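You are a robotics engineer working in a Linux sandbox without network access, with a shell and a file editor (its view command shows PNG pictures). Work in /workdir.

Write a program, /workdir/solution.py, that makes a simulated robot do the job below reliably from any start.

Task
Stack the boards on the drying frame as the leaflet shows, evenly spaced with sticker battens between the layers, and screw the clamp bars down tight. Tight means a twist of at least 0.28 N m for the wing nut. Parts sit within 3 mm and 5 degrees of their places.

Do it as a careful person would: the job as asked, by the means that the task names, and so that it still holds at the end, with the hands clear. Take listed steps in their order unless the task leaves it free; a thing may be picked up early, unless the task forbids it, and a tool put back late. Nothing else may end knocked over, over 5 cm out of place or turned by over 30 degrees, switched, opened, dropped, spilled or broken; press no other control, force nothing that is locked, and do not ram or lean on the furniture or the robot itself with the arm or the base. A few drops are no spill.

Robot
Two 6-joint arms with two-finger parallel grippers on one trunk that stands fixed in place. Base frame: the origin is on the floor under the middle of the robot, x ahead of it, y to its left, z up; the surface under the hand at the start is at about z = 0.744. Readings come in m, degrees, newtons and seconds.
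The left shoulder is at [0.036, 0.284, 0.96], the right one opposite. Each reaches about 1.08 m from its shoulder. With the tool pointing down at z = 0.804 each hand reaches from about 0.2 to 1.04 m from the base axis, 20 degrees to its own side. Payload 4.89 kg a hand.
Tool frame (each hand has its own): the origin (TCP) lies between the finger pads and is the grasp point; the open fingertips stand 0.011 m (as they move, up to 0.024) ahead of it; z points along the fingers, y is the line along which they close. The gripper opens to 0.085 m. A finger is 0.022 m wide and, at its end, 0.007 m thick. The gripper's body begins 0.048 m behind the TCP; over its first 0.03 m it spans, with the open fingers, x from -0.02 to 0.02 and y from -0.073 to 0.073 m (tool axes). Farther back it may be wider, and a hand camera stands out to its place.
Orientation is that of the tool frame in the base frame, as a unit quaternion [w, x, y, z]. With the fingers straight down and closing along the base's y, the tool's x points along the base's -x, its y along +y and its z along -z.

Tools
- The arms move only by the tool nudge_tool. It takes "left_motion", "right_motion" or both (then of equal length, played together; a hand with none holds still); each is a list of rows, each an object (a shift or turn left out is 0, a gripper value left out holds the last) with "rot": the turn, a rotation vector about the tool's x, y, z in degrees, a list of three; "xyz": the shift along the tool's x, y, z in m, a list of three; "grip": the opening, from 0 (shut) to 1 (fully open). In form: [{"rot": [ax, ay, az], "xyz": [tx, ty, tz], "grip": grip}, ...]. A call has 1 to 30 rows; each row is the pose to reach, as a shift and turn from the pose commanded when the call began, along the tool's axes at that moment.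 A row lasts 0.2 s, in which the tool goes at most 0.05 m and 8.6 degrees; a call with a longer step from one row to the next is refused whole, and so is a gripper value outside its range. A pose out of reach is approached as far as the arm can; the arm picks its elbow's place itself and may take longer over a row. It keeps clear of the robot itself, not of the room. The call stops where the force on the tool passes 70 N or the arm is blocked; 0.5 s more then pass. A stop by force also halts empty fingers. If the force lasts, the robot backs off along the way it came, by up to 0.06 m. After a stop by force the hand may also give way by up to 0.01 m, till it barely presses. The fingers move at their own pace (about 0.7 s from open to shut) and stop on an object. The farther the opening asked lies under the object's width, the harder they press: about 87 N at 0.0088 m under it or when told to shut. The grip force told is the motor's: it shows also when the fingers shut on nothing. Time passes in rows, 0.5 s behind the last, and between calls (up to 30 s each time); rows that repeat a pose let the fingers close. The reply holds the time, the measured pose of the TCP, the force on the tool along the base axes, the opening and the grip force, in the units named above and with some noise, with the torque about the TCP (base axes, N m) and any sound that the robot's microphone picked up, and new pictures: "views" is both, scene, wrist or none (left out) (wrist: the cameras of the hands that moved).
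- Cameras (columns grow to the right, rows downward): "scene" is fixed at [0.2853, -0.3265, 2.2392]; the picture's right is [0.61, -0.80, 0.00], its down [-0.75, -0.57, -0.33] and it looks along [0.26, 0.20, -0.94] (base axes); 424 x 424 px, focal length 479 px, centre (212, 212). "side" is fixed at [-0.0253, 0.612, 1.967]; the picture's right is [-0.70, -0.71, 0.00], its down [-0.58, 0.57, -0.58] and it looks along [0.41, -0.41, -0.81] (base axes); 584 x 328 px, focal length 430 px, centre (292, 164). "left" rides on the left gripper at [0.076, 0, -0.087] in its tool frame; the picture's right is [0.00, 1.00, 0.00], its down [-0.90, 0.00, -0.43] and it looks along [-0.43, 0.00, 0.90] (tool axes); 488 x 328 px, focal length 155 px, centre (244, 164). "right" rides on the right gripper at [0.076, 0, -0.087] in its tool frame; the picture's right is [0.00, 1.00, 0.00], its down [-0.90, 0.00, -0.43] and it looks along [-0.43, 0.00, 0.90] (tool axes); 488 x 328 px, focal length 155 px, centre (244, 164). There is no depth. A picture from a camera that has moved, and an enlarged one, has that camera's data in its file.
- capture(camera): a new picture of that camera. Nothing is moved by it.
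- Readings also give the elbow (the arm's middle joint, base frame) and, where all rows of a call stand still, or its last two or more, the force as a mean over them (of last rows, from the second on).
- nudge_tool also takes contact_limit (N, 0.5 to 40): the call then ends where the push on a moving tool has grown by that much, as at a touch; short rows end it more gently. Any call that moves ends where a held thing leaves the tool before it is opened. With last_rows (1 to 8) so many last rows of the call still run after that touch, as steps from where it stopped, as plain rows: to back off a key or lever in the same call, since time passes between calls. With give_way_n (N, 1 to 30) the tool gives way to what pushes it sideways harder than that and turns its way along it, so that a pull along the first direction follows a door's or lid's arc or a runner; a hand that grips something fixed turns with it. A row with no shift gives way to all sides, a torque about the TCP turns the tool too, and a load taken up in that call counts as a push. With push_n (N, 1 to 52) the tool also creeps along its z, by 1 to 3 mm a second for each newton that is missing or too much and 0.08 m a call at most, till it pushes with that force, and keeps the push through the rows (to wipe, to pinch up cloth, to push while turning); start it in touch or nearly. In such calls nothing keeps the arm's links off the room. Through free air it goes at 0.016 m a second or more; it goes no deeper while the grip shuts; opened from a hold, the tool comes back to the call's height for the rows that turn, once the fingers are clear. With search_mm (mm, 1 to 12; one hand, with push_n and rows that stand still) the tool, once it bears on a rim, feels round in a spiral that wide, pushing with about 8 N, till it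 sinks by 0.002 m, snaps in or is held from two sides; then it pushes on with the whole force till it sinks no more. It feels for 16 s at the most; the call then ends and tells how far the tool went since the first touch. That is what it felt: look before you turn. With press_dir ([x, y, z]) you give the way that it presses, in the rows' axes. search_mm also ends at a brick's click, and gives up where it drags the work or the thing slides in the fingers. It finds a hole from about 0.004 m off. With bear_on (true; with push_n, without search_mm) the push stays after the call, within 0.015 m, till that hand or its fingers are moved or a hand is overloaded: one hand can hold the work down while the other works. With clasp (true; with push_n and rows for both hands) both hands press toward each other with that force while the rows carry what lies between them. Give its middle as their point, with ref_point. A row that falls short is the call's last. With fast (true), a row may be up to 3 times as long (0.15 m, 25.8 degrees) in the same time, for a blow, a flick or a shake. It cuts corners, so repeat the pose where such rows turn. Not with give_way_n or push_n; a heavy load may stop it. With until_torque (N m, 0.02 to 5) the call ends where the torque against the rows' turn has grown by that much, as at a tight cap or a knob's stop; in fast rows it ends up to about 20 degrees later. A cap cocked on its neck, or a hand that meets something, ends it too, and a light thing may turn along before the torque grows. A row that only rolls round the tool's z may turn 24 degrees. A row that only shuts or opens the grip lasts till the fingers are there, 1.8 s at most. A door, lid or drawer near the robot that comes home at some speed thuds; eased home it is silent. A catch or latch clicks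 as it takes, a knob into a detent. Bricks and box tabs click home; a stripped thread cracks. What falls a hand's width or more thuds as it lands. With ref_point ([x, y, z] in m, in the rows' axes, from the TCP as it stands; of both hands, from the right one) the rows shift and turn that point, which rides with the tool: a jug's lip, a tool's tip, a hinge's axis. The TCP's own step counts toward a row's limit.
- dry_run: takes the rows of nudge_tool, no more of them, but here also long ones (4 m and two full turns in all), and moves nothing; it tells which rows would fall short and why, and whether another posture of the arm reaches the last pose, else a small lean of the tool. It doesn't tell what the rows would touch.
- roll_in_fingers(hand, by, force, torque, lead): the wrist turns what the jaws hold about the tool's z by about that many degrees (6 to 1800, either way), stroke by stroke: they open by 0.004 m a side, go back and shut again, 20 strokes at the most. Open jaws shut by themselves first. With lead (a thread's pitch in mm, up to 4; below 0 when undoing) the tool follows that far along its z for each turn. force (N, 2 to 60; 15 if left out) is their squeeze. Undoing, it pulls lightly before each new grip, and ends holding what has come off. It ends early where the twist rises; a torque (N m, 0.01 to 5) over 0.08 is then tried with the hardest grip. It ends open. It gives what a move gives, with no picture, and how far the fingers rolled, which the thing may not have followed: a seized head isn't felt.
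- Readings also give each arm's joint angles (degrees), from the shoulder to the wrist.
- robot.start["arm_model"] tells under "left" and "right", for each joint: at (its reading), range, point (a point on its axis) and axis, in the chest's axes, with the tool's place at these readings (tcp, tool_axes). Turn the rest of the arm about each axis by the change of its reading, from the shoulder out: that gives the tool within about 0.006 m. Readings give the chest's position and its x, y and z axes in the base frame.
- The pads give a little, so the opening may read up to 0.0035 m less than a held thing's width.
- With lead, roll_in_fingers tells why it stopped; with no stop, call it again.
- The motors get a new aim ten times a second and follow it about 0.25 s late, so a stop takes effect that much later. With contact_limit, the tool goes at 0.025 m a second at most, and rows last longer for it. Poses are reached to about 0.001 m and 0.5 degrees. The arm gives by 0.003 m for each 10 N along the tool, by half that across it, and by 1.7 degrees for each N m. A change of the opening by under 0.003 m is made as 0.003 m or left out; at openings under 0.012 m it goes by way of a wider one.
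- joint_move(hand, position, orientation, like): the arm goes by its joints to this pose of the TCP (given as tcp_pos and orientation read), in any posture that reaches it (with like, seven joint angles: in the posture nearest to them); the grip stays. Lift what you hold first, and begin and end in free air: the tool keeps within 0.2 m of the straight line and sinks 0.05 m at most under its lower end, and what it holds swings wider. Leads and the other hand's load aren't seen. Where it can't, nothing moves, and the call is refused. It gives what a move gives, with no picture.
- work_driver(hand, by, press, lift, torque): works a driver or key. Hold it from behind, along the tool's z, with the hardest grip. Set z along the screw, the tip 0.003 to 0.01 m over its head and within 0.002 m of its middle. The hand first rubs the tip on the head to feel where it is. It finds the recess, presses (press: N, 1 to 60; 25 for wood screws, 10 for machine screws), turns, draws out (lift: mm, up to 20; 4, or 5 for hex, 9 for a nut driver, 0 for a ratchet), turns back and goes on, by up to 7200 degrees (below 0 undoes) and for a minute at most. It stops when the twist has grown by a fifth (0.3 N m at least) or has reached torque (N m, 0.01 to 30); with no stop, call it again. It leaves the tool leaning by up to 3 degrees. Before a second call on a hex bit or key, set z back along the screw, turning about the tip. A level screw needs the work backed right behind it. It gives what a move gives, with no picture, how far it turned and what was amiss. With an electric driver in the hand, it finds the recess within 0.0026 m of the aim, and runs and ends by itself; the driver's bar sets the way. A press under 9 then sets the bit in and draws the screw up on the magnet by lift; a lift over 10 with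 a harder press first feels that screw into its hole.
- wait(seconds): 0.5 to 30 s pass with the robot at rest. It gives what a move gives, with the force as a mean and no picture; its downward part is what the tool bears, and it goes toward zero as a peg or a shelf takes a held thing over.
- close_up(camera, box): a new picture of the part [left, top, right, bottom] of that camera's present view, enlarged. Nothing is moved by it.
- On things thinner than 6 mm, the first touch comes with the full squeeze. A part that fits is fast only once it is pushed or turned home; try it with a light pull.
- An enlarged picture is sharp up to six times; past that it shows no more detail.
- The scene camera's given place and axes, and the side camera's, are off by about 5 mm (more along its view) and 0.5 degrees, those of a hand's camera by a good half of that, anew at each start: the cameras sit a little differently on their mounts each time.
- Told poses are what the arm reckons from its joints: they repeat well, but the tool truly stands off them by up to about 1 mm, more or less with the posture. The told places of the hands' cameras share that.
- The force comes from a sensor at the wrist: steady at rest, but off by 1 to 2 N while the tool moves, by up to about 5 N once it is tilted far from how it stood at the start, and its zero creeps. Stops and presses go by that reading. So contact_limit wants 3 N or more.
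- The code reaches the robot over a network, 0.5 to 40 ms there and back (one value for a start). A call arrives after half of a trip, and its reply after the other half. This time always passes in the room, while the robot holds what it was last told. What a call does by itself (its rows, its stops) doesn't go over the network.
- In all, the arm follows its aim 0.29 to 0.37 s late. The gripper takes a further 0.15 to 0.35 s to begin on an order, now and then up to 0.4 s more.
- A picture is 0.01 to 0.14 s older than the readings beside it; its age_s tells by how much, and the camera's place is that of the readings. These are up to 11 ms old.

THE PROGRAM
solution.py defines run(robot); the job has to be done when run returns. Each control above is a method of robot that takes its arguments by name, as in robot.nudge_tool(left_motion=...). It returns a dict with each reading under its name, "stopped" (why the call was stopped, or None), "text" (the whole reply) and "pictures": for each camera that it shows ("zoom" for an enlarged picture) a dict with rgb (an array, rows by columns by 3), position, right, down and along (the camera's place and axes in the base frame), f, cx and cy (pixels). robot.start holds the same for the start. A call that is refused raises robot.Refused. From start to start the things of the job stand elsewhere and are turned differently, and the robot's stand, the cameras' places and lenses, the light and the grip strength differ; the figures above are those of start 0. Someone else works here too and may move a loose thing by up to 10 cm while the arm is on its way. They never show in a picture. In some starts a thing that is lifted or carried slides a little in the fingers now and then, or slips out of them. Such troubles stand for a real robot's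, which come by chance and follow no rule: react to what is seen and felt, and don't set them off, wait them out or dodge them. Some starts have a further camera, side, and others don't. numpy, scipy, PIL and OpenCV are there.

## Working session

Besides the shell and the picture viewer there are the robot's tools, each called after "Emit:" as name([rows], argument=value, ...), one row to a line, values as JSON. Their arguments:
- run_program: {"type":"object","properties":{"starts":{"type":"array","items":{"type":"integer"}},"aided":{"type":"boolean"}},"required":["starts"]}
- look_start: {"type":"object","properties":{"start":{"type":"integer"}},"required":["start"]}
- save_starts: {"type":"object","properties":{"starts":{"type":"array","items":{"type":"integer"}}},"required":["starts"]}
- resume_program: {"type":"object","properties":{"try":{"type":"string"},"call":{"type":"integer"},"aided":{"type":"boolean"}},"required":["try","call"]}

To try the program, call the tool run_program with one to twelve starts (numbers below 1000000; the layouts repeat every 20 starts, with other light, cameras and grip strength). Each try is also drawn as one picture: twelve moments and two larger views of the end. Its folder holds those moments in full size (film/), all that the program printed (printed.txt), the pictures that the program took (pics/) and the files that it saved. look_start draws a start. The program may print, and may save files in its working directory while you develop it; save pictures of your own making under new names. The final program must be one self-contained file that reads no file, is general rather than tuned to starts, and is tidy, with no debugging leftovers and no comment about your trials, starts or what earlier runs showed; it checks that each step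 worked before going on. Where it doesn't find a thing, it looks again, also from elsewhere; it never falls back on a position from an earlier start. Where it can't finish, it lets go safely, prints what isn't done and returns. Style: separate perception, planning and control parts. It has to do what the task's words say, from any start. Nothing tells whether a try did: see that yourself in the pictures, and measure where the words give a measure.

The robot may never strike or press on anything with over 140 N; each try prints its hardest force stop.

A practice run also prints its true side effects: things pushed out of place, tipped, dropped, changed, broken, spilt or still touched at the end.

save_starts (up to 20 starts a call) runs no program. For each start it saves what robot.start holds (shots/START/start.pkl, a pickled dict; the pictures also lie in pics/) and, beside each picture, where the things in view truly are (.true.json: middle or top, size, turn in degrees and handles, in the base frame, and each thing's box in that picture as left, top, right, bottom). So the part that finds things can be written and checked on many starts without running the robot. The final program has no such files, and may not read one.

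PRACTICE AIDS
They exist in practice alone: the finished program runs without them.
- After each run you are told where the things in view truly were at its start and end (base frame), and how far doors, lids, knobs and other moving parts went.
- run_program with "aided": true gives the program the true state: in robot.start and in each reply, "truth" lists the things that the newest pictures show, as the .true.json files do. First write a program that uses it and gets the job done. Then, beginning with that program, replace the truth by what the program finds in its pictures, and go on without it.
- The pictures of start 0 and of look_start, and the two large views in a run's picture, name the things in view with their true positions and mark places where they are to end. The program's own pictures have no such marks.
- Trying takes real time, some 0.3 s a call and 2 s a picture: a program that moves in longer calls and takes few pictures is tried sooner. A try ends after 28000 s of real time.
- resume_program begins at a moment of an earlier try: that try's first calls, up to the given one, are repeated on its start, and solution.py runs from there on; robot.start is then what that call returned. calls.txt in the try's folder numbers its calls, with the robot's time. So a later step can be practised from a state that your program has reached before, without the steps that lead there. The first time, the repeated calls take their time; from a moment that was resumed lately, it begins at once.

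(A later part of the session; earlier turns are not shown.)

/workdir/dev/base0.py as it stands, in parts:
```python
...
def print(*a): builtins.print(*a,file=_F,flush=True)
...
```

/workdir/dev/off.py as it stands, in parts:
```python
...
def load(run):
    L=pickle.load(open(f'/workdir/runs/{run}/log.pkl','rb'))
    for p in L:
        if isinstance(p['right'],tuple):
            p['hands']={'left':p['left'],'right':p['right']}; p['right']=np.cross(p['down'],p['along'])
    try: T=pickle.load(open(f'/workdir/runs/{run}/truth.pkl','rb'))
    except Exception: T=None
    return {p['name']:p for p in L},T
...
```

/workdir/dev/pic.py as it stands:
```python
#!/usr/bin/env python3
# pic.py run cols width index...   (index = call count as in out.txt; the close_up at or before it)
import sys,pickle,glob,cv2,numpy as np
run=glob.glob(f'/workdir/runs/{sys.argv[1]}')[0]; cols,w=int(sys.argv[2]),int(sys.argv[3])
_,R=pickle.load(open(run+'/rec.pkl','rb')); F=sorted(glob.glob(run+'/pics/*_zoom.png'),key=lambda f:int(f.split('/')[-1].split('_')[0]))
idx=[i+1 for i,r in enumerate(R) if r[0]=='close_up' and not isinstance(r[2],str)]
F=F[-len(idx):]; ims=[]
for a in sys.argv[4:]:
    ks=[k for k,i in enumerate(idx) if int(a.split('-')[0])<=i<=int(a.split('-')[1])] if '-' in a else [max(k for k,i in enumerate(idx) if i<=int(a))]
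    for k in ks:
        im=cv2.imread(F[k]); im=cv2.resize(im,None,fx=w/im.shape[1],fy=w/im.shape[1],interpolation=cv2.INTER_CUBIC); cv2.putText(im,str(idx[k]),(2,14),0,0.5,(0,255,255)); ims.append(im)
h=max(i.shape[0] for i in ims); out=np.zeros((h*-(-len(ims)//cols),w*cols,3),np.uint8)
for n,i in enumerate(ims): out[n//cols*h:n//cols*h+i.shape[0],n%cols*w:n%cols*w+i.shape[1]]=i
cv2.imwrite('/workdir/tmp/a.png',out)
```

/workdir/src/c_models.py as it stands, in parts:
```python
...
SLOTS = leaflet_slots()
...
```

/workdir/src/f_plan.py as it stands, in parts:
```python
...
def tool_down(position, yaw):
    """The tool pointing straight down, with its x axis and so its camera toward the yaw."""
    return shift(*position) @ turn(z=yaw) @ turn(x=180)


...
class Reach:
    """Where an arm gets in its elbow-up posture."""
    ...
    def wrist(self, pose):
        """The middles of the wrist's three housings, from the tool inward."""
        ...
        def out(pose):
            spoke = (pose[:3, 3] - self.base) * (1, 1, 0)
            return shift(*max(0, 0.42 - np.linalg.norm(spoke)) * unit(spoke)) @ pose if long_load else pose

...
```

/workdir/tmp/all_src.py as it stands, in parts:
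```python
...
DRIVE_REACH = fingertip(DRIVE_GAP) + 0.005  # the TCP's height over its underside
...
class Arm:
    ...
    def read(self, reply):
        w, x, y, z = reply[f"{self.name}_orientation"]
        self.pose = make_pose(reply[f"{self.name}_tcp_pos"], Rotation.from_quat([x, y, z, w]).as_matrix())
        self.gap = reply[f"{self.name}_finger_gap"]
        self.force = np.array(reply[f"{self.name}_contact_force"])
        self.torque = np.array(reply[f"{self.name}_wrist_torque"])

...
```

```bash
cd /workdir && cat > dev/nh.py <<'EOF'
import sys,re,numpy as np
for run in sys.argv[1:]:
    L=open(f'/workdir/runs/{run}/out.txt').read().split('\n')
    table=[float(re.findall(r'\[([-\d\. e]+)\]',l)[0].split()[2]) for l in L if 'calibrated' in l][-1]
    print(run,table); rows={}; cur=None
    for l in L:
        m=re.search(r'(SLOT|TIGHTEN) (1[5-8])',l)
        if m: cur=dict(k=m[1][0],z=[],d=None,g=[]); rows.setdefault(m[2],[]).append(cur)
        if cur is None: continue
        m=re.search(r'nut on rod ([\d\.]+) \[(.*?)\]',l)
        if m: cur['d']=(m[1],m[2].split()[2])
        m=re.search(r'stroke .*\] ([\d\.]+) \[(.*?)\]$',l)
        if m: cur['z'].append(float(m[2].split()[2])-table); cur['g'].append(float(m[1]))
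    for k,v in rows.items():
        print(' ',k,' | '.join(f"{c['k']} {c['d'] or ''} {c['z'][0]*1e3:.1f}>{c['z'][-1]*1e3:.1f} g{c['g'][-1]*1e3:.0f}" if c['z'] else f"{c['k']} {c['d']}" for c in v if c['z'] or c['d']).replace("'",''))
EOF
python3 dev/nh.py 031_start214 031_start219 031_start216 031_start202; sed -n 1,30p src/c_models.py; python3 -c "
exec(open('dev/off.py').read()); print(DRIVE_REACH, SLOTS[-1].position)"; grep -o "foot_top_z\": \[[0-9., ]*" -h shots/14/pics/*scene.true.json | head -1
```

```text
031_start214 0.7468
  15 S  182.3>177.5 g22 | T (0.97, 0.1) 177.6>175.0 g17 | T (0.97, 0.1) | T (0.95, 1.) 175.8>176.1 g18 | T (0.98, -0.) 176.4>176.4 g18
  16 S  180.6>177.8 g21 | T (0.99, 0.9) 178.5>175.6 g18 | T (0.99, 0.8) 175.9>175.5 g18 | T (0.99, 0.3) 175.8>175.2 g18
  17 S  183.4>179.2 g22 | T (0.99, -0.3) 178.9>175.5 g17 | T (0.99, 0.3) 175.8>175.7 g18 | T (0.96, 0.3) 176.2>176.2 g18
  18 S  183.1>179.2 g22 | T (1.0, 0.3) 179.1>177.1 g17 | T (1.0, 0.6) 177.5>177.2 g18 | T (1.0, 0.1) 177.2>177.1 g18
031_start219 0.7366
  15 S  181.6>177.8 g21 | T (0.98, 1.) 178.5>175.3 g17 | T (0.99, 0.4) 175.7>175.6 g18 | T (0.98, 0.1) 175.8>175.8 g18
  16 S  182.1>177.8 g21 | T (0.99, 1.) 179.2>177.0 g17 | T (1.0, 0.8) 177.7>177.4 g18 | T (1.0, 0.2) 177.5>177.4 g18
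  17 S  183.3>177.6 g21 | T (0.99, 0.5) 177.9>176.3 g17 | T (0.96, -3.1) | T (0.95, 0.4)
  18 S  180.7>177.0 g21 | T (1.0, 1.9) 178.7>176.8 g18 | T (1.0, 1.2) 178.2>177.8 g18 | T (0.99, 0.7) 178.1>177.9 g18
031_start216 0.7391
  15 S  182.9>178.0 g21 | T (0.99, 0.6) 178.0>176.1 g17 | T (0.98, 0.2) 175.5>175.4 g18 | T (0.95, 0.4) 175.7>175.6 g18
  16 S  183.0>178.8 g22 | T (0.99, 0.4) 179.5>179.2 g17 | T (1.0, -0.1) 178.9>178.8 g18 | T (0.99, -0.3) 178.7>178.6 g18
  17 S  183.9>178.3 g21 | T (0.96, 0.4) 178.3>175.5 g17 | T (0.98, 0.4) 176.0>176.0 g18 | T (0.98, 0.2) 176.4>176.3 g18
  18 S  182.8>178.3 g21 | T (1.0, 0.1) 178.3>176.9 g17 | T (0.99, 0.3) 177.3>177.0 g18 | T (0.96, 0.3) 177.5>177.3 g18
031_start202 0.7382
  15 S  184.5>177.5 g22 | T (0.95, -0.2) 176.9>176.9 g17 | T (0.98, -0.8) 176.4>176.0 g18
  16 S  185.2>180.2 g21 | T (0.99, 0.2) 180.0>180.1 g17
  17 S  183.8>177.2 g22 | T (0.95, 0.4) 177.2>176.6 g17
  18 S  183.9>179.3 g21 | T (1.0, -0.) 179.5>178.6 g17


# ======================================================================================
# Models
# ======================================================================================

ROD_X, ROD_Y, ROD_TOP = 0.110, 0.105, 0.160  # in the frame's axes: x along the boards, z from the table
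RODS = [(x, y) for x in (-ROD_X, ROD_X) for y in (-ROD_Y, ROD_Y)]
STRIP_Y, STRIP_WIDTH, STRIP_TOP = 0.080, 0.040, 0.010
BEARER_TOP = 0.046
BOARD_PITCH = 0.062
BOSS_RADIUS, BOSS_HEIGHT = 0.0091, 0.011
WING = np.array([(7.4, 2.5), (11.1, 2.5), (21.1, 11.8), (21.1, 18.9), (18.3, 21.7), (12.2, 20.8), (6.2, 11)]) / 1000
UPRIGHT, ON_SIDE, WINGS_DOWN = 0, 90, 125  # the tilts at which a nut comes to rest
THREAD_PITCH = 0.00125
FULL_GAP = 0.085
ROUGH_TABLE_HEIGHT = 0.744


@dataclass(frozen=True, eq=False)
class Kind:
    """A sort of part. Its origin is the middle of its underside; its length runs along x, its width along y."""
    name: str
    length: float
    width: float
    height: float
    shape: Shape
    wood: str = ""


0.029234962896273153 [0.11  0.105 0.15 ]
foot_top_z": [0.746, 0.905
```

```bash
cd /workdir && dev/L 031_start219 1103 1146 120 | awk 'NR<6 || NR%4==0'; grep "nut on rod" runs/031_start219/out.txt | sed -n '3p;7p;11p'; python3 dev/pic.py 031_start219 3 420 $(grep "nut on rod" runs/031_start219/out.txt | sed -n '3p;7p;11p' | sed 's/\[\([0-9]*\).*/\1/')
```

```text
[1103 2192s] TIGHTEN 17 left 0.45
[1108 2209s] frame 0.81 0.84 [ 0.7 -0.3 0. ]mm [ 0. 0. -0.12]deg
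[1108 2209s] creep [(-0.2, 0.2, -0.2), (-0.3, -0.6, -0.3), (0.5, 0.1, -0.1)]
[1109 2209s] nut on rod 0.96 [ 0.1 -3.1 -3.1]mm [0. 0. 8.15]deg
[1113 2219s] twist -7.9 [ 2. -1.7 0.7] [-0.33 0.13 0.11] 0.0179
[1116 2221s] twist -4.4 [0.9 0.7 0.8] [-0.22 0.17 0.08] 0.0179
[1120 2224s] twist 0.2 [ 0.6 -1.9 0.4] [-0.24 0.22 0.03] 0.0176
[1124 2228s] twist 5.4 [ 0.6 -1.6 0. ] [-0.3 0.21 0. ] 0.0176
[1128 2231s] twist 10.1 [-0.5 -1.7 0.3] [-0.32 0.16 -0.05] 0.0166
[1132 2235s] twist 14.5 [-0.9 -2. 0.8] [-0.36 0.13 0.12] 0.0166
[1136 2238s] twist 17.4 [-0.7 -1.8 0.6] [-0.22 0.1 0.25] 0.0166
[1140 2241s] twist 19.6 [-1.3 -2.1 0.2] [-0.32 0.12 0.41] 0.0176
[1144 2245s] twist 21.4 [-2.3 -0.1 1.2] [-0.41 0.23 0.48] 0.0179
[1000 1911s]   nut on rod 0.99 [-0.4 -1.1  0.5]mm [  0.     0.   106.27]deg
[1109 2209s]   nut on rod 0.96 [ 0.1 -3.1 -3.1]mm [0.   0.   8.15]deg
[1198 2387s]   nut on rod 0.95 [-0.  -2.4  0.4]mm [0.   0.   7.65]deg
```

View /workdir/tmp/a.png

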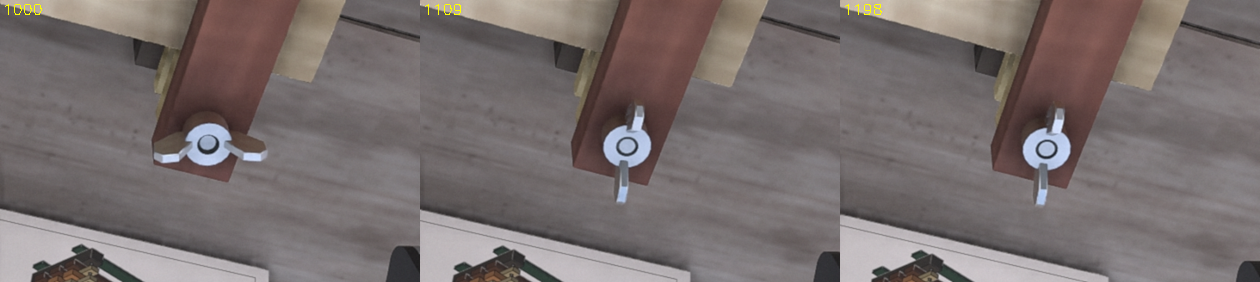

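```bash
cd /workdir && cat > dev/t22.py <<'EOF'
exec(open('/workdir/dev/rv.py').read())
import json
S=pickle.load(open('/workdir/shots/0/start.pkl','rb'))
R={h:Reach(S['arm_model'][h],S['chest position']) for h in('left','right')}
for h,r in R.items(): print(h,r.base,r.side_step,r.wrist_link,r.tool_length,r.longest)
print(np.round(S['arm_model']['left']['point'],3).tolist())
for x in (0.5,0.62,0.74):
    a=R['left'].wrist(tool_down((x,0.11,0.92),180)); print(x,a.round(3).tolist())
    for dx in (-.105,.105):
        b=R['right'].wrist(tool_down((x+dx,-0.11,0.92),180)); print('  ',cdist(a,b).min().round(3))
EOF
python3 dev/t22.py; grep -h "calibrated left" runs/0[23]*/out.txt | sed 's/.*\] calibrated left [0-9.]* //' | awk '{print $1,$2,$3,$4,$5}' | tr -d '[]' | awk '{printf "%.2f,%.2f ",$1,$2}' | tr ' ' '\n' | sort -u | tr '\n' ' '
```

```text
left [0.06 0.42 0.96] -0.13399654 0.09997523999999992 0.24200712 0.8170984928426469
right [ 0.06 -0.42  0.96] 0.13406661 0.10003828999999996 0.24204955 0.8170734678604165
[[0.06, 0.42, 0.0], [0.036, 0.284, 0.0], [0.036, 0.284, 0.0], [0.076, 0.41, 0.425], [0.448, 0.343, 0.321], [0.425, 0.218, 0.321], [0.524, 0.2, 0.221]]
0.5 [[0.5, 0.11, 1.162], [0.407, 0.145, 1.162], [0.454, 0.271, 1.162]]
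   0.244
   0.244
0.62 [[0.62, 0.11, 1.162], [0.524, 0.139, 1.162], [0.563, 0.267, 1.162]]
   0.244
   0.244
0.74 [[0.74, 0.11, 1.162], [0.643, 0.134, 1.162], [0.676, 0.264, 1.162]]
   0.244
   0.242
0.48,0.15 0.49,-0.08 0.52,0.00 0.54,-0.00 0.54,-0.02 0.59,0.07 0.62,0.03 0.63,-0.02 0.63,0.02 0.65,-0.04 0.65,0.02 0.66,-0.06 0.66,-0.07 0.67,-0.02 0.69,-0.03 0.71,-0.02 
```

```bash
cd /workdir && cat dev/S; ls runs/031_start214; for r in 214 216 219; do grep creep runs/031_start$r/out.txt | sed -n '1p;2p;3p;4p;6p;9p;$p' | sed 's/  */ /g' | cut -c1-100; echo; done
```

```text
#!/bin/bash
# S runprefix : key events
for d in /workdir/runs/$1*; do echo "== $(basename $d)"; grep -a "SETBACK\|GIVEUP\|DROPPED\|leant\|crack\|REFUSED\|Error\|no entry\|END\|thud\|passed 70\|blocked" $d/out.txt | sed 's/np.float64//g; s/  */ /g' | cut -c1-${2:-130} | head -${3:-14}; tail -1 $d/printed.txt | cut -c1-120; done
calls.txt
film
film.png
out.txt
pics
printed.txt
rec.pkl
solution.py
[816 1493s] creep [(-1.0, 0.8, -0.1), (-1.0, 0.1, -0.2), (-0.9, 0.1, -0.1)]
[970 1713s] creep [(-0.4, 0.6, -0.2), (-0.3, 0.0, -0.3), (0.1, -0.3, -0.1)]
[1048 1789s] creep [(-0.7, 0.3, -0.4), (-0.4, -0.4, -0.3), (-0.1, -0.6, -0.2)]
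[1095 1929s] creep [(0.6, 0.2, -0.3), (0.9, -0.3, -0.3), (1.1, -1.1, -0.1)]
[1170 2166s] creep [(-0.7, 0.5, -0.4), (-0.1, -0.3, -0.5), (-0.6, -0.6, -0.2)]
[1225 2289s] creep [(-0.2, -0.0, -0.5), (0.4, -0.6, -0.6), (-0.2, -1.2, -0.2)]
[1303 2473s] creep [(-0.3, 0.0, -0.5), (0.4, -0.6, -0.6), (-0.1, -1.1, -0.2)]

[799 1471s] creep [(-0.1, -0.4, 0.2), (-0.5, -0.1, -0.0), (-0.2, -0.2, 0.1)]
[845 1589s] creep [(0.4, -1.0, 0.3), (-0.2, -0.4, 0.0), (0.6, -0.3, 0.2)]
[885 1657s] creep [(0.4, -0.8, 0.1), (0.5, -0.8, -0.5), (0.6, -0.8, -0.2)]
[971 1822s] creep [(-0.1, -1.4, -0.1), (0.3, -1.3, -0.5), (0.0, -1.3, -0.3)]
[1053 1974s] creep [(0.1, -0.6, 0.2), (0.2, -0.7, -0.4), (0.2, -0.6, -0.1)]
[1176 2200s] creep [(-0.6, -0.0, 0.2), (0.1, -0.4, -0.4), (-0.3, -0.3, -0.1)]
[1231 2308s] creep [(-0.1, -0.8, 0.1), (0.3, -1.1, -0.5), (-0.3, -1.0, -0.2)]

[914 1680s] creep [(-0.1, 0.1, 0.0), (-0.2, -0.5, -0.0), (0.6, 0.0, 0.2)]
[974 1828s] creep [(0.0, 0.2, -0.1), (-0.2, -0.3, -0.3), (0.9, 0.4, 0.0)]
[999 1911s] creep [(-0.2, 0.3, -0.2), (-0.3, -0.2, -0.2), (0.9, 0.1, 0.0)]
[1049 2016s] creep [(-0.4, -0.4, -0.4), (-0.1, -1.2, -0.5), (-0.1, -0.1, -0.2)]
[1091 2148s] creep [(-0.3, 0.3, -0.1), (-0.4, -0.4, -0.2), (0.6, 0.4, 0.1)]
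[1166 2312s] creep [(-0.5, 0.3, -0.1), (-0.5, -0.4, -0.1), (0.6, 0.3, 0.1)]
[1239 2430s] creep [(-0.4, -0.2, -0.4), (-0.0, -1.1, -0.5), (0.3, -0.1, -0.2)]
```

```bash
cd /workdir && for r in runs/031* runs/030*; do echo $r $(grep " frame [01]" $r/out.txt | awk '{print $4+$5}' | sort -n | head -4 | tr '\n' ' ') $(grep " frame [01]" $r/out.txt | awk '{print $4+$5}' | sort -n | awk '{a[NR]=$1} END{print "med",a[int(NR/2)]}'); done; grep " frame [01]" runs/031_start202/out.txt | awk '$4+$5<1.45 && $4+$5>1' | sed 's/  */ /g'; python3 dev/pic.py 031_start202 2 600 $(grep " frame [01]" runs/031_start202/out.txt | awk '$4+$5<1.45 && $4+$5>1' | sed 's/\[\([0-9]*\).*/\1/' | sed -n '1p;$p')
```

```text
runs/031_start202 0.32 0.33 0.35 0.37 med 1.48
runs/031_start214 1.67 1.67 1.67 1.68 med 1.75
runs/031_start216 1.57 1.66 1.68 1.68 med 1.76
runs/031_start219 1.58 1.6 1.6 1.61 med 1.73
runs/030_start102 1.64 1.69 1.72 1.72 med 1.75
runs/030_start105 1.5 1.56 1.57 1.58 med 1.7
runs/030_start110 1.26 1.47 1.48 1.55 med 1.67
runs/030_start111 1.64 1.65 1.65 1.66 med 1.74
[161 302s] frame 0.73 0.71 [-0.4 -0.6 0. ]mm [ 0. 0. -0.03]deg
[215 385s] frame 0.72 0.63 [-0.4 -0.2 0. ]mm [0. 0. 0.08]deg
[322 575s] frame 0.63 0.65 [-0.1 -0.4 0. ]mm [0. 0. 0.14]deg
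[348 622s] frame 0.76 0.68 [-0.7 -0.5 0. ]mm [ 0. 0. -0.09]deg
[487 843s] frame 0.68 0.74 [ 0.7 -1. 0. ]mm [ 0. 0. -0.06]deg
[522 897s] frame 0.7 0.7 [ 0.8 -0.2 0. ]mm [ 0. 0. -0.07]deg
[540 920s] frame 0.7 0.71 [0.1 0.2 0. ]mm [0. 0. 0.01]deg
[555 942s] frame 0.67 0.64 [-1.4 -0.8 0. ]mm [0. 0. 0.07]deg
[915 1662s] frame 0.57 0.75 [0.2 0.1 0. ]mm [ 0. 0. -0.12]deg
[1125 1980s] frame 0.55 0.65 [ 1.3 -2.8 0. ]mm [0. 0. 0.57]deg
[1127 1983s] frame 0.53 0.72 [ 0.6 -0.9 0. ]mm [ 0. 0. -0.04]deg
```

View /workdir/tmp/a.png

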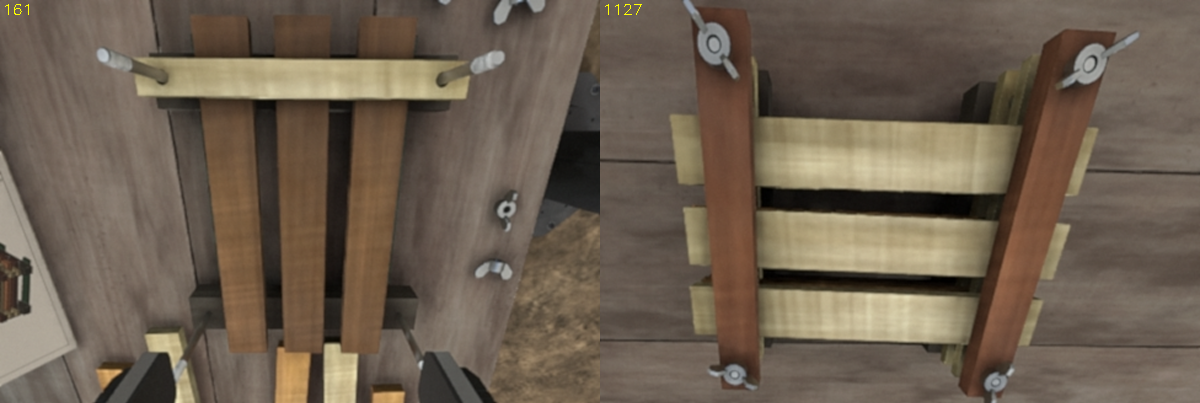

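```bash
cd /workdir && a=$(grep -n "did not close" runs/031_start219/out.txt | head -1 | cut -d: -f1); b=$(grep -n "did not close" runs/031_start219/out.txt | tail -1 | cut -d: -f1); sed -n "$((a-5)),$((b+9))p" runs/031_start219/out.txt | grep -v "SLOT\|stroke" | sed 's/np.float64//g; s/  */ /g; s/array//g' | cut -c1-150 | head -50
```

```text
[618 1080s] rolls [(0.92, 0.58), (0.86, 0.86), (0.89, 0.5), (0.96, 0.96), (0.62, 0.42)]
[618 1080s] nut (0.96, ([ 0.4945, -0.2576, 0.7457]), ([-0.9397, 0.342 , 0. ]), '[ 0. 0.4 -0.2]mm [-0.61 0.11 20. ]deg')
[619 1080s] grasp 9.24 right [-0.0108 0.0039 0.0153] [-0. -0. -1.] 0.0548 room 0.0017 roll -101
[621 1086s] still there 0.96 0.95 [ 1.4 -1. -0.2]mm [0. 0. 0.]deg
[624 1093s] SETBACK the fingers did not close on the wing nut [ 0.496 -0.2622 0.7597]
[631 1109s] rolls [(0.86, 0.61), (0.79, 0.75), (0.83, 0.57), (0.95, 0.99), (0.65, 0.52)]
[631 1109s] nut (0.95, ([ 0.4988, -0.2592, 0.7457]), ([-0.9397, 0.342 , 0. ]), '[ 0. 1.7 -0.4]mm [ 3.64 -0.64 19.99]deg')
[632 1109s] grasp 9.21 right [-0.0108 0.0039 0.0153] [-0. -0. -1.] 0.0548 room 0.0017 roll -94
[634 1115s] still there 0.93 0.91 [ 1.2 -0.6 -0.2]mm [0. 0. 0.]deg
[637 1122s] SETBACK the fingers did not close on the wing nut [ 0.4995 -0.2634 0.7596]
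[642 1138s] nut (0.99, ([0.5366, 0.1681, 0.7474]), ([0., 0., 1.]), '[0.1 0.3 0. ]mm [0. 0. 0.19]deg')
[643 1138s] grasp 0.4 left [0. 0. 0.0305] [ 0. 0. -1.] 0.0562 room 0.0118 roll 0
[645 1144s] still there 0.9 1.0 [ 0.6 -0.6 -0.5]mm [0. 0. 0.]deg
[649 1151s] load 0.97 0.99 [ 0.7 0.2 -0.4]mm [-0.63 -0.14 -0.1 ]deg gap 0.0419
[651 1152s] load 0.97 0.98 [ 0.1 -0.2 0.1]mm [ 0.21 -0.15 0.34]deg gap 0.0419
[653 1158s] load 0.97 0.95 [ 0.7 -0.2 -0. ]mm [-0.01 -0.33 -0.04]deg gap 0.0419
[654 1158s] rod 0.96 [0.6 0.3 0. ]mm [0. 0. 0.]deg
[657 1163s] ~ stopped in row 10 (left hand): touch
[658 1165s] ~ stopped in row 4 (left hand): touch
[658 1165s] on rod [-0.3 0.6 1.5] [-0.1 0.1 3.6]mm [-0.15 0.21 0.17]deg
[659 1165s] load 0.98 0.97 [ 0.1 0. -0.1]mm [ 0.59 -0.16 -0.06]deg gap 0.0419
[659 1165s] tilt [ 0.6055 -0.0842]
[660 1172s] started [-2.2 -2.4 4.8] [-0.09 0. 0.04] [ 0.5784 -0.0961 0.9231]
[661 1173s] pulled [-1.6 -2.9 -2.8] [-0.17 -0.08 0.01] [ 0.5784 -0.0958 0.9231]
[697 1247s] rolls [(1.0, 0.92), (0.99, 0.66), (0.99, 0.65), (0.96, 0.59), (0.62, 0.59)]
[697 1247s] nut (0.97, ([0.4951, 0.1774, 0.7457]), ([-1., -0., 0.]), '[ 0. 0.2 -0.1]mm [ 0.43 0. -0. ]deg')
[698 1247s] grasp 8.35 left [-0.0175 0. 0.0211] [ 0.2906 -0.1804 -0.9397] 0.0562 room 0.0054 roll 21
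[700 1252s] still there 0.95 0.98 [ 1.1 0.5 -1.3]mm [0. 0. 0.]deg
[704 1258s] load 0.96 0.97 [ 0.6 -0.3 -1.5]mm [-0.01 -0.04 -0.89]deg gap 0.0419
[706 1260s] load 0.98 1.0 [-0.3 0.2 0.3]mm [-0. 0.11 0.04]deg gap 0.0419
[707 1260s] put down [0.648 0.2827 0.7366] [-0.5423 -0.5608 -0.6256] -24
[709 1266s] load 0.94 0.96 [-0.1 0.1 0.1]mm [-0.42 -0.53 -0.29]deg gap 0.0419
[711 1270s] down 0.0001 [ 0.4 -2.3 1.4]
[718 1282s] nut (0.98, ([0.6485, 0.283 , 0.7474]), ([0., 0., 1.]), '[0.3 0.1 0. ]mm [ 0. 0. -0.29]deg')
[720 1282s] grasp 0.13 left [0. 0. 0.0305] [-0. 0. -1.] 0.0562 room 0.0118 roll -46
[722 1286s] still there 0.96 1.0 [ 0.3 -0.2 -0.9]mm [0. 0. 0.]deg
[726 1292s] load 0.95 0.99 [-0.1 0. 0.3]mm [ 0.11 -0.32 -0.1 ]deg gap 0.0419
[728 1294s] load 0.98 1.0 [ 0.4 0.2 -0.3]mm [-0.12 0.13 -0.05]deg gap 0.0419
[730 1299s] load 0.99 1.0 [-0.1 -0.2 0. ]mm [ 0.32 -0.54 0.21]deg gap 0.0419
[731 1299s] rod 0.96 [0.3 0.1 0. ]mm [0. 0. 0.]deg
[734 1303s] ~ stopped in row 7 (left hand): touch
[735 1305s] ~ stopped in row 5 (left hand): touch
[735 1305s] on rod [-0.3 1.4 1.7] [-0.1 -0. 2.8]mm [-0.07 0.14 0.06]deg
[736 1305s] load 0.98 1.0 [ 0.1 0.1 -0. ]mm [-0.06 -0.31 -0.06]deg gap 0.0419
[736 1305s] tilt [ 0.8514 -0.2123]
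[737 1312s] started [ 0.8 -0.8 4.5] [-0.26 0.02 0.01] [0.8373 0.0621 0.9239]
[738 1314s] pulled [ 1.1 -0.7 -2.4] [-0.28 -0.09 0.01] [0.8373 0.0622 0.9239]
[785 1421s] rolls [(0.82, 0.62), (0.86, 0.84), (0.91, 0.49), (0.98, 0.99), (0.67, 0.42)]
[785 1421s] nut (0.98, ([ 0.5009, -0.261 , 0.7457]), ([-0.9397, 0.342 , 0. ]), '[0.9 2.6 2. ]mm [ 4.31 -1.57 0. ]deg')
[786 1421s] grasp 9.16 right [-0.0108 0.0039 0.0153] [-0. -0. -1.] 0.0548 room 0.0017 roll -89
```

```bash
cd /workdir && grep -n "did not close" runs/031_start219/out.txt | sed 's/.*\[\([0-9]*\) [0-9]*s.*/\1/' | while read c; do python3 dev/calls.py 031_start219 $((c-2)) $((c-1)) | sed 's/{.*} p/p/' | cut -c1-130; done; b=$(grep -n "did not close" runs/031_start219/out.txt | tail -1 | cut -d: -f1); sed -n "$((b-3)),$((b+9))p" runs/031_start219/out.txt | sed 's/np.float64//g; s/  */ /g; s/array//g' | cut -c1-150; python3 dev/pic.py 031_start219 3 420 616 618 621; sed -n '/^def nut_kind/,/^def /p;/^def resting_nut/,/^def /p' src/c_models.py src/e_find.py
```

```text
622 right 13 p [ 0.4963 -0.2622  0.757 ] F [0.2, 0.1, 0.7] T [-0.01, 0.02, 0.0] gap 0.055 0.1 
623 right 1 p [ 0.4961 -0.2621  0.7596] F [-1.8, -0.6, 6.9] T [0.07, -0.03, 0.01] gap 0.0333 0.4 
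635 right 13 p [ 0.4993 -0.263   0.7573] F [-0.2, 0.0, 0.9] T [0.01, -0.04, -0.01] gap 0.055 0.0 
636 right 1 p [ 0.4996 -0.2633  0.7595] F [-0.4, 2.0, 6.3] T [0.02, 0.09, 0.0] gap 0.0346 0.8 
789 right 13 p [ 0.5014 -0.265   0.7572] F [-0.2, 0.1, 0.4] T [-0.01, -0.01, 0.02] gap 0.055 0.0 
790 right 1 p [ 0.5012 -0.2651  0.7593] F [-1.1, -0.3, 6.7] T [0.04, 0.09, 0.0] gap 0.0352 1.3 
802 right 13 p [ 0.5039 -0.2687  0.7575] F [0.0, 0.1, 1.4] T [-0.02, 0.01, 0.02] gap 0.055 0.1 
803 right 1 p [ 0.5043 -0.2686  0.7594] F [0.2, 0.4, 4.2] T [0.09, 0.07, 0.0] gap 0.0352 0.6 
815 right 13 p [ 0.5061 -0.2706  0.7569] F [0.2, -0.1, 1.0] T [0.01, 0.04, 0.02] gap 0.055 0.1 
816 right 1 p [ 0.5059 -0.2705  0.7593] F [-1.2, -0.3, 7.5] T [0.03, 0.06, 0.0] gap 0.0352 0.7 
853 right 13 p [ 0.4347 -0.2019  0.7565] F [0.4, -0.2, 0.9] T [0.04, 0.07, 0.0] gap 0.0547 0.1 
854 right 1 p [ 0.4347 -0.2019  0.7593] F [-2.4, -0.3, 8.2] T [0.02, 0.13, 0.02] gap 0.0352 0.7 
[849 1557s] nut (0.95, ([ 0.4355, -0.1977, 0.7457]), ([-0.9397, 0.342 , 0. ]), '[ 0. -2.3 1.3]mm [-0.44 0.08 20. ]deg')
[850 1557s] grasp 8.97 right [-0.0108 0.0039 0.0153] [-0. 0. -1.] 0.0548 room 0.0017 roll -63
[852 1561s] still there 0.96 0.97 [ 1.4 -0.6 -0.3]mm [0. 0. 0.]deg
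[855 1568s] SETBACK the fingers did not close on the wing nut [ 0.4348 -0.2019 0.7594]
[855 1568s] SLOT 18 wing nut
[860 1578s] nut (0.38, ([ 0.4418, -0.1897, 0.7457]), ([-1., 0., 0.]), '[ 5.1 14.1 1.1]mm [ 86.14 -15.19 -15.98]deg')
[862 1581s] nut (1.0, ([ 0.4435, -0.1724, 0.7474]), ([0., 0., 1.]), '[0.1 0.2 0. ]mm [0. 0. 0.05]deg')
[864 1581s] grasp 0.27 right [0. 0. 0.0305] [-0. 0. -1.] 0.0562 room 0.0118 roll -16
[866 1587s] still there 0.97 1.0 [ 0.7 -0.3 -1.2]mm [0. 0. 0.]deg
[870 1593s] load 1.0 1.0 [ 0.3 0.4 -0.5]mm [-0.1 -0.12 -0.16]deg gap 0.0419
[872 1594s] load 1.0 1.0 [ 0.2 -0.2 -0.2]mm [ 0.07 -0.06 0.08]deg gap 0.0419
[874 1601s] load 0.99 1.0 [ 0.4 -0.2 -0.3]mm [ 0.06 -0.43 0.1 ]deg gap 0.0419
[875 1601s] rod 0.95 [-0.2 0.4 0. ]mm [0. 0. 0.]deg
def nut_kind():
    wings = [Prism(WING, -0.0016, 0.0016, turn(z=side) @ turn(x=90)) for side in (-90, 90)]
    rims = hole_rim(0.0042, (0, 0), BOSS_HEIGHT, UP) + hole_rim(0.0042, (0, 0), 0, -UP)
    shape = Shape([cylinder(BOSS_RADIUS, (0, BOSS_HEIGHT))] + wings, rims, spacing=0.004)
    return Kind("wing nut", 2 * BOSS_RADIUS, 2 * WING[:, 0].max(), WING[:, 1].max(), shape)


def frame_shape():
def resting_nut(spot, yaw, tilt, floor, roll=0.0):
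    """A nut on a level floor, with its middle over a spot and its wings tilted toward the yaw."""
    nut = centred(NUT, shift(*spot[:2]) @ turn(z=yaw) @ turn(y=tilt) @ turn(z=roll))
    return nut.carried_by(shift(z=floor - nut.bottom))


def leaflet_slots():
```

View /workdir/tmp/a.png

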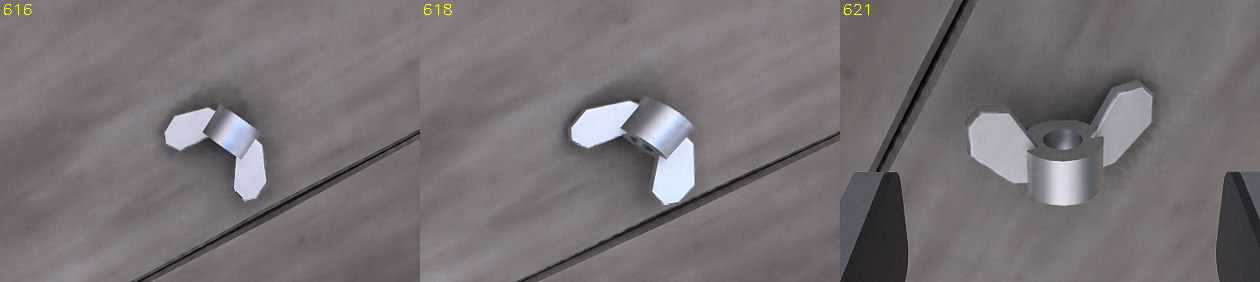

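```bash
cd /workdir && cat > dev/np.py <<'EOF'
import glob,re,sys,numpy as np
for f in sorted(sum([glob.glob(f'/workdir/runs/{p}*/out.txt') for p in sys.argv[1:]],[])):
    L=open(f).read().replace('np.float64','').split('\n'); o=''; state=None; on=False
    for i,l in enumerate(L):
        if re.search('SLOT 1[5-8]',l): on=True
        if not on: continue
        m=re.search(r' nut \(.*?array\(\[(.*?)\]\), array\(\[(.*?)\]',l)
        if m:
            u=np.array(m[2].split(','),float); state='U' if u[2]>.9 else 'W' if u[2]<-.3 else f'S{abs(np.degrees(np.arcsin(u[1]))):.0f}'
        m=re.search(r' grasp ([\d\.]+)',l)
        if m: o+=f' {state}'+('a' if float(m[1])>19 else '')
        if 'did not close' in l: o+='!'
        if 'met something' in l: o+='?'
        if 'slipped out' in l: o+='(drop)'
        if 'hemmed' in l: o+='(drag)'
        if 'put down' in l: o+='>'
        if 'pulled' in l: o+='.'
    if o: print(f.split('/')[3],o)
EOF
python3 dev/np.py 02 03; dev/L 031_start219 826 849 150 | sed 's/array//g'
```

```text
021_start2  None. None> None> None. None> None. None> None.
023_start0  None> None. None> None. None> None. None> None! None None!
023_start4  None> None. None. None> None! None! None> None.
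023_start5  None> None. None> None! None! None> None. None> None. None!
024_start2  None. None> None! None> None. None> None. None> None.
025_start14  None> None. None> None. None> None. None> None.
025_start7  None> None> None> None> None> None> None> None> None> None> None> None> None> None> None> None> None> None> None> None> None> None> None> None> None> None> None> None> None> None> None> None> None> None> None> None> None> None> None> None> None>
026_start107  None> None> None? None? None. None. None?
026_start114  None. None> None. None> None. None> None> None.
026_start119  None> None. None> None> None. None. None> None.
029_start102  U. S0> S20(drop) U(drop) U(drop) U(drop) S0>
029_start105  S0> U. S0> S20> U. S0> U. S0>(drop) U U>(drop)
030_start105  S0> U. S0> S20> U(drop) U. S0> U. S0a! S20a! S20a(drag) W> S20> U.
030_start110  S0> U. S0> U(drop) S0> U. S0> S20>(drop) S20> U.
030_start111  S0> U. S0> U(drop) S0> U. S0> U. U
031_start202  U.(drag) S0> U. U> U. S0> U.
031_start214  U> U. S0> U. S0> U. S0> S20> U.
031_start216  S0> U. S0> U. S0> U. S0> U.
031_start219  S0> U. S0> S20! S20! U. S0> U. S20! S20! S20! W> S20! U.
[826 1517s] rolls [(0.96, 0.96)]
[826 1517s] nut (0.96, ([ 0.5085, -0.2812, 0.7441]), ([-0.8192, 0. , -0.5736]), '[-0. -0.2 0. ]mm [-0.42 0. -0.3 ]deg')
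[827 1517s] grasp 8.73 right [-0.0151 0. 0.0047] [-0. 0. -1.] 0.0562 room 0.0048 roll -54
[827 1517s] drag wing nut [0.0041 0.0057 0. ] 4.233205188778525 4.303205188778525 True
[829 1524s] still there 0.98 1.0 [1.2 0. 0.1]mm [0. 0. 0.]deg
[833 1530s] load 0.98 1.0 [-1.3 -0.5 0.6]mm [ 0.14 -3.4 -2.54]deg gap 0.0419
[835 1531s] load 0.96 0.89 [ 1.6 0.3 -0.7]mm [-0.04 3.36 0.13]deg gap 0.0419
[836 1531s] put down [ 0.4408 -0.1865 0.7457] [-0.1154 -0.5606 -0.82 ] -41
[838 1537s] load 0.99 1.0 [ 1.2 -0.3 0.1]mm [-0.29 -2.17 -2.73]deg gap 0.0419
[840 1540s] down 0.0008 [0.4 2.2 2. ]
[842 1543s] SLOT 18 wing nut
[849 1557s] rolls [(0.81, 0.66), (0.82, 0.76), (0.86, 0.61), (0.96, 0.9), (0.76, 0.57)]
[849 1557s] nut (0.95, ([ 0.4355, -0.1977, 0.7457]), ([-0.9397, 0.342 , 0. ]), '[ 0. -2.3 1.3]mm [-0.44 0.08 20. ]deg')
```

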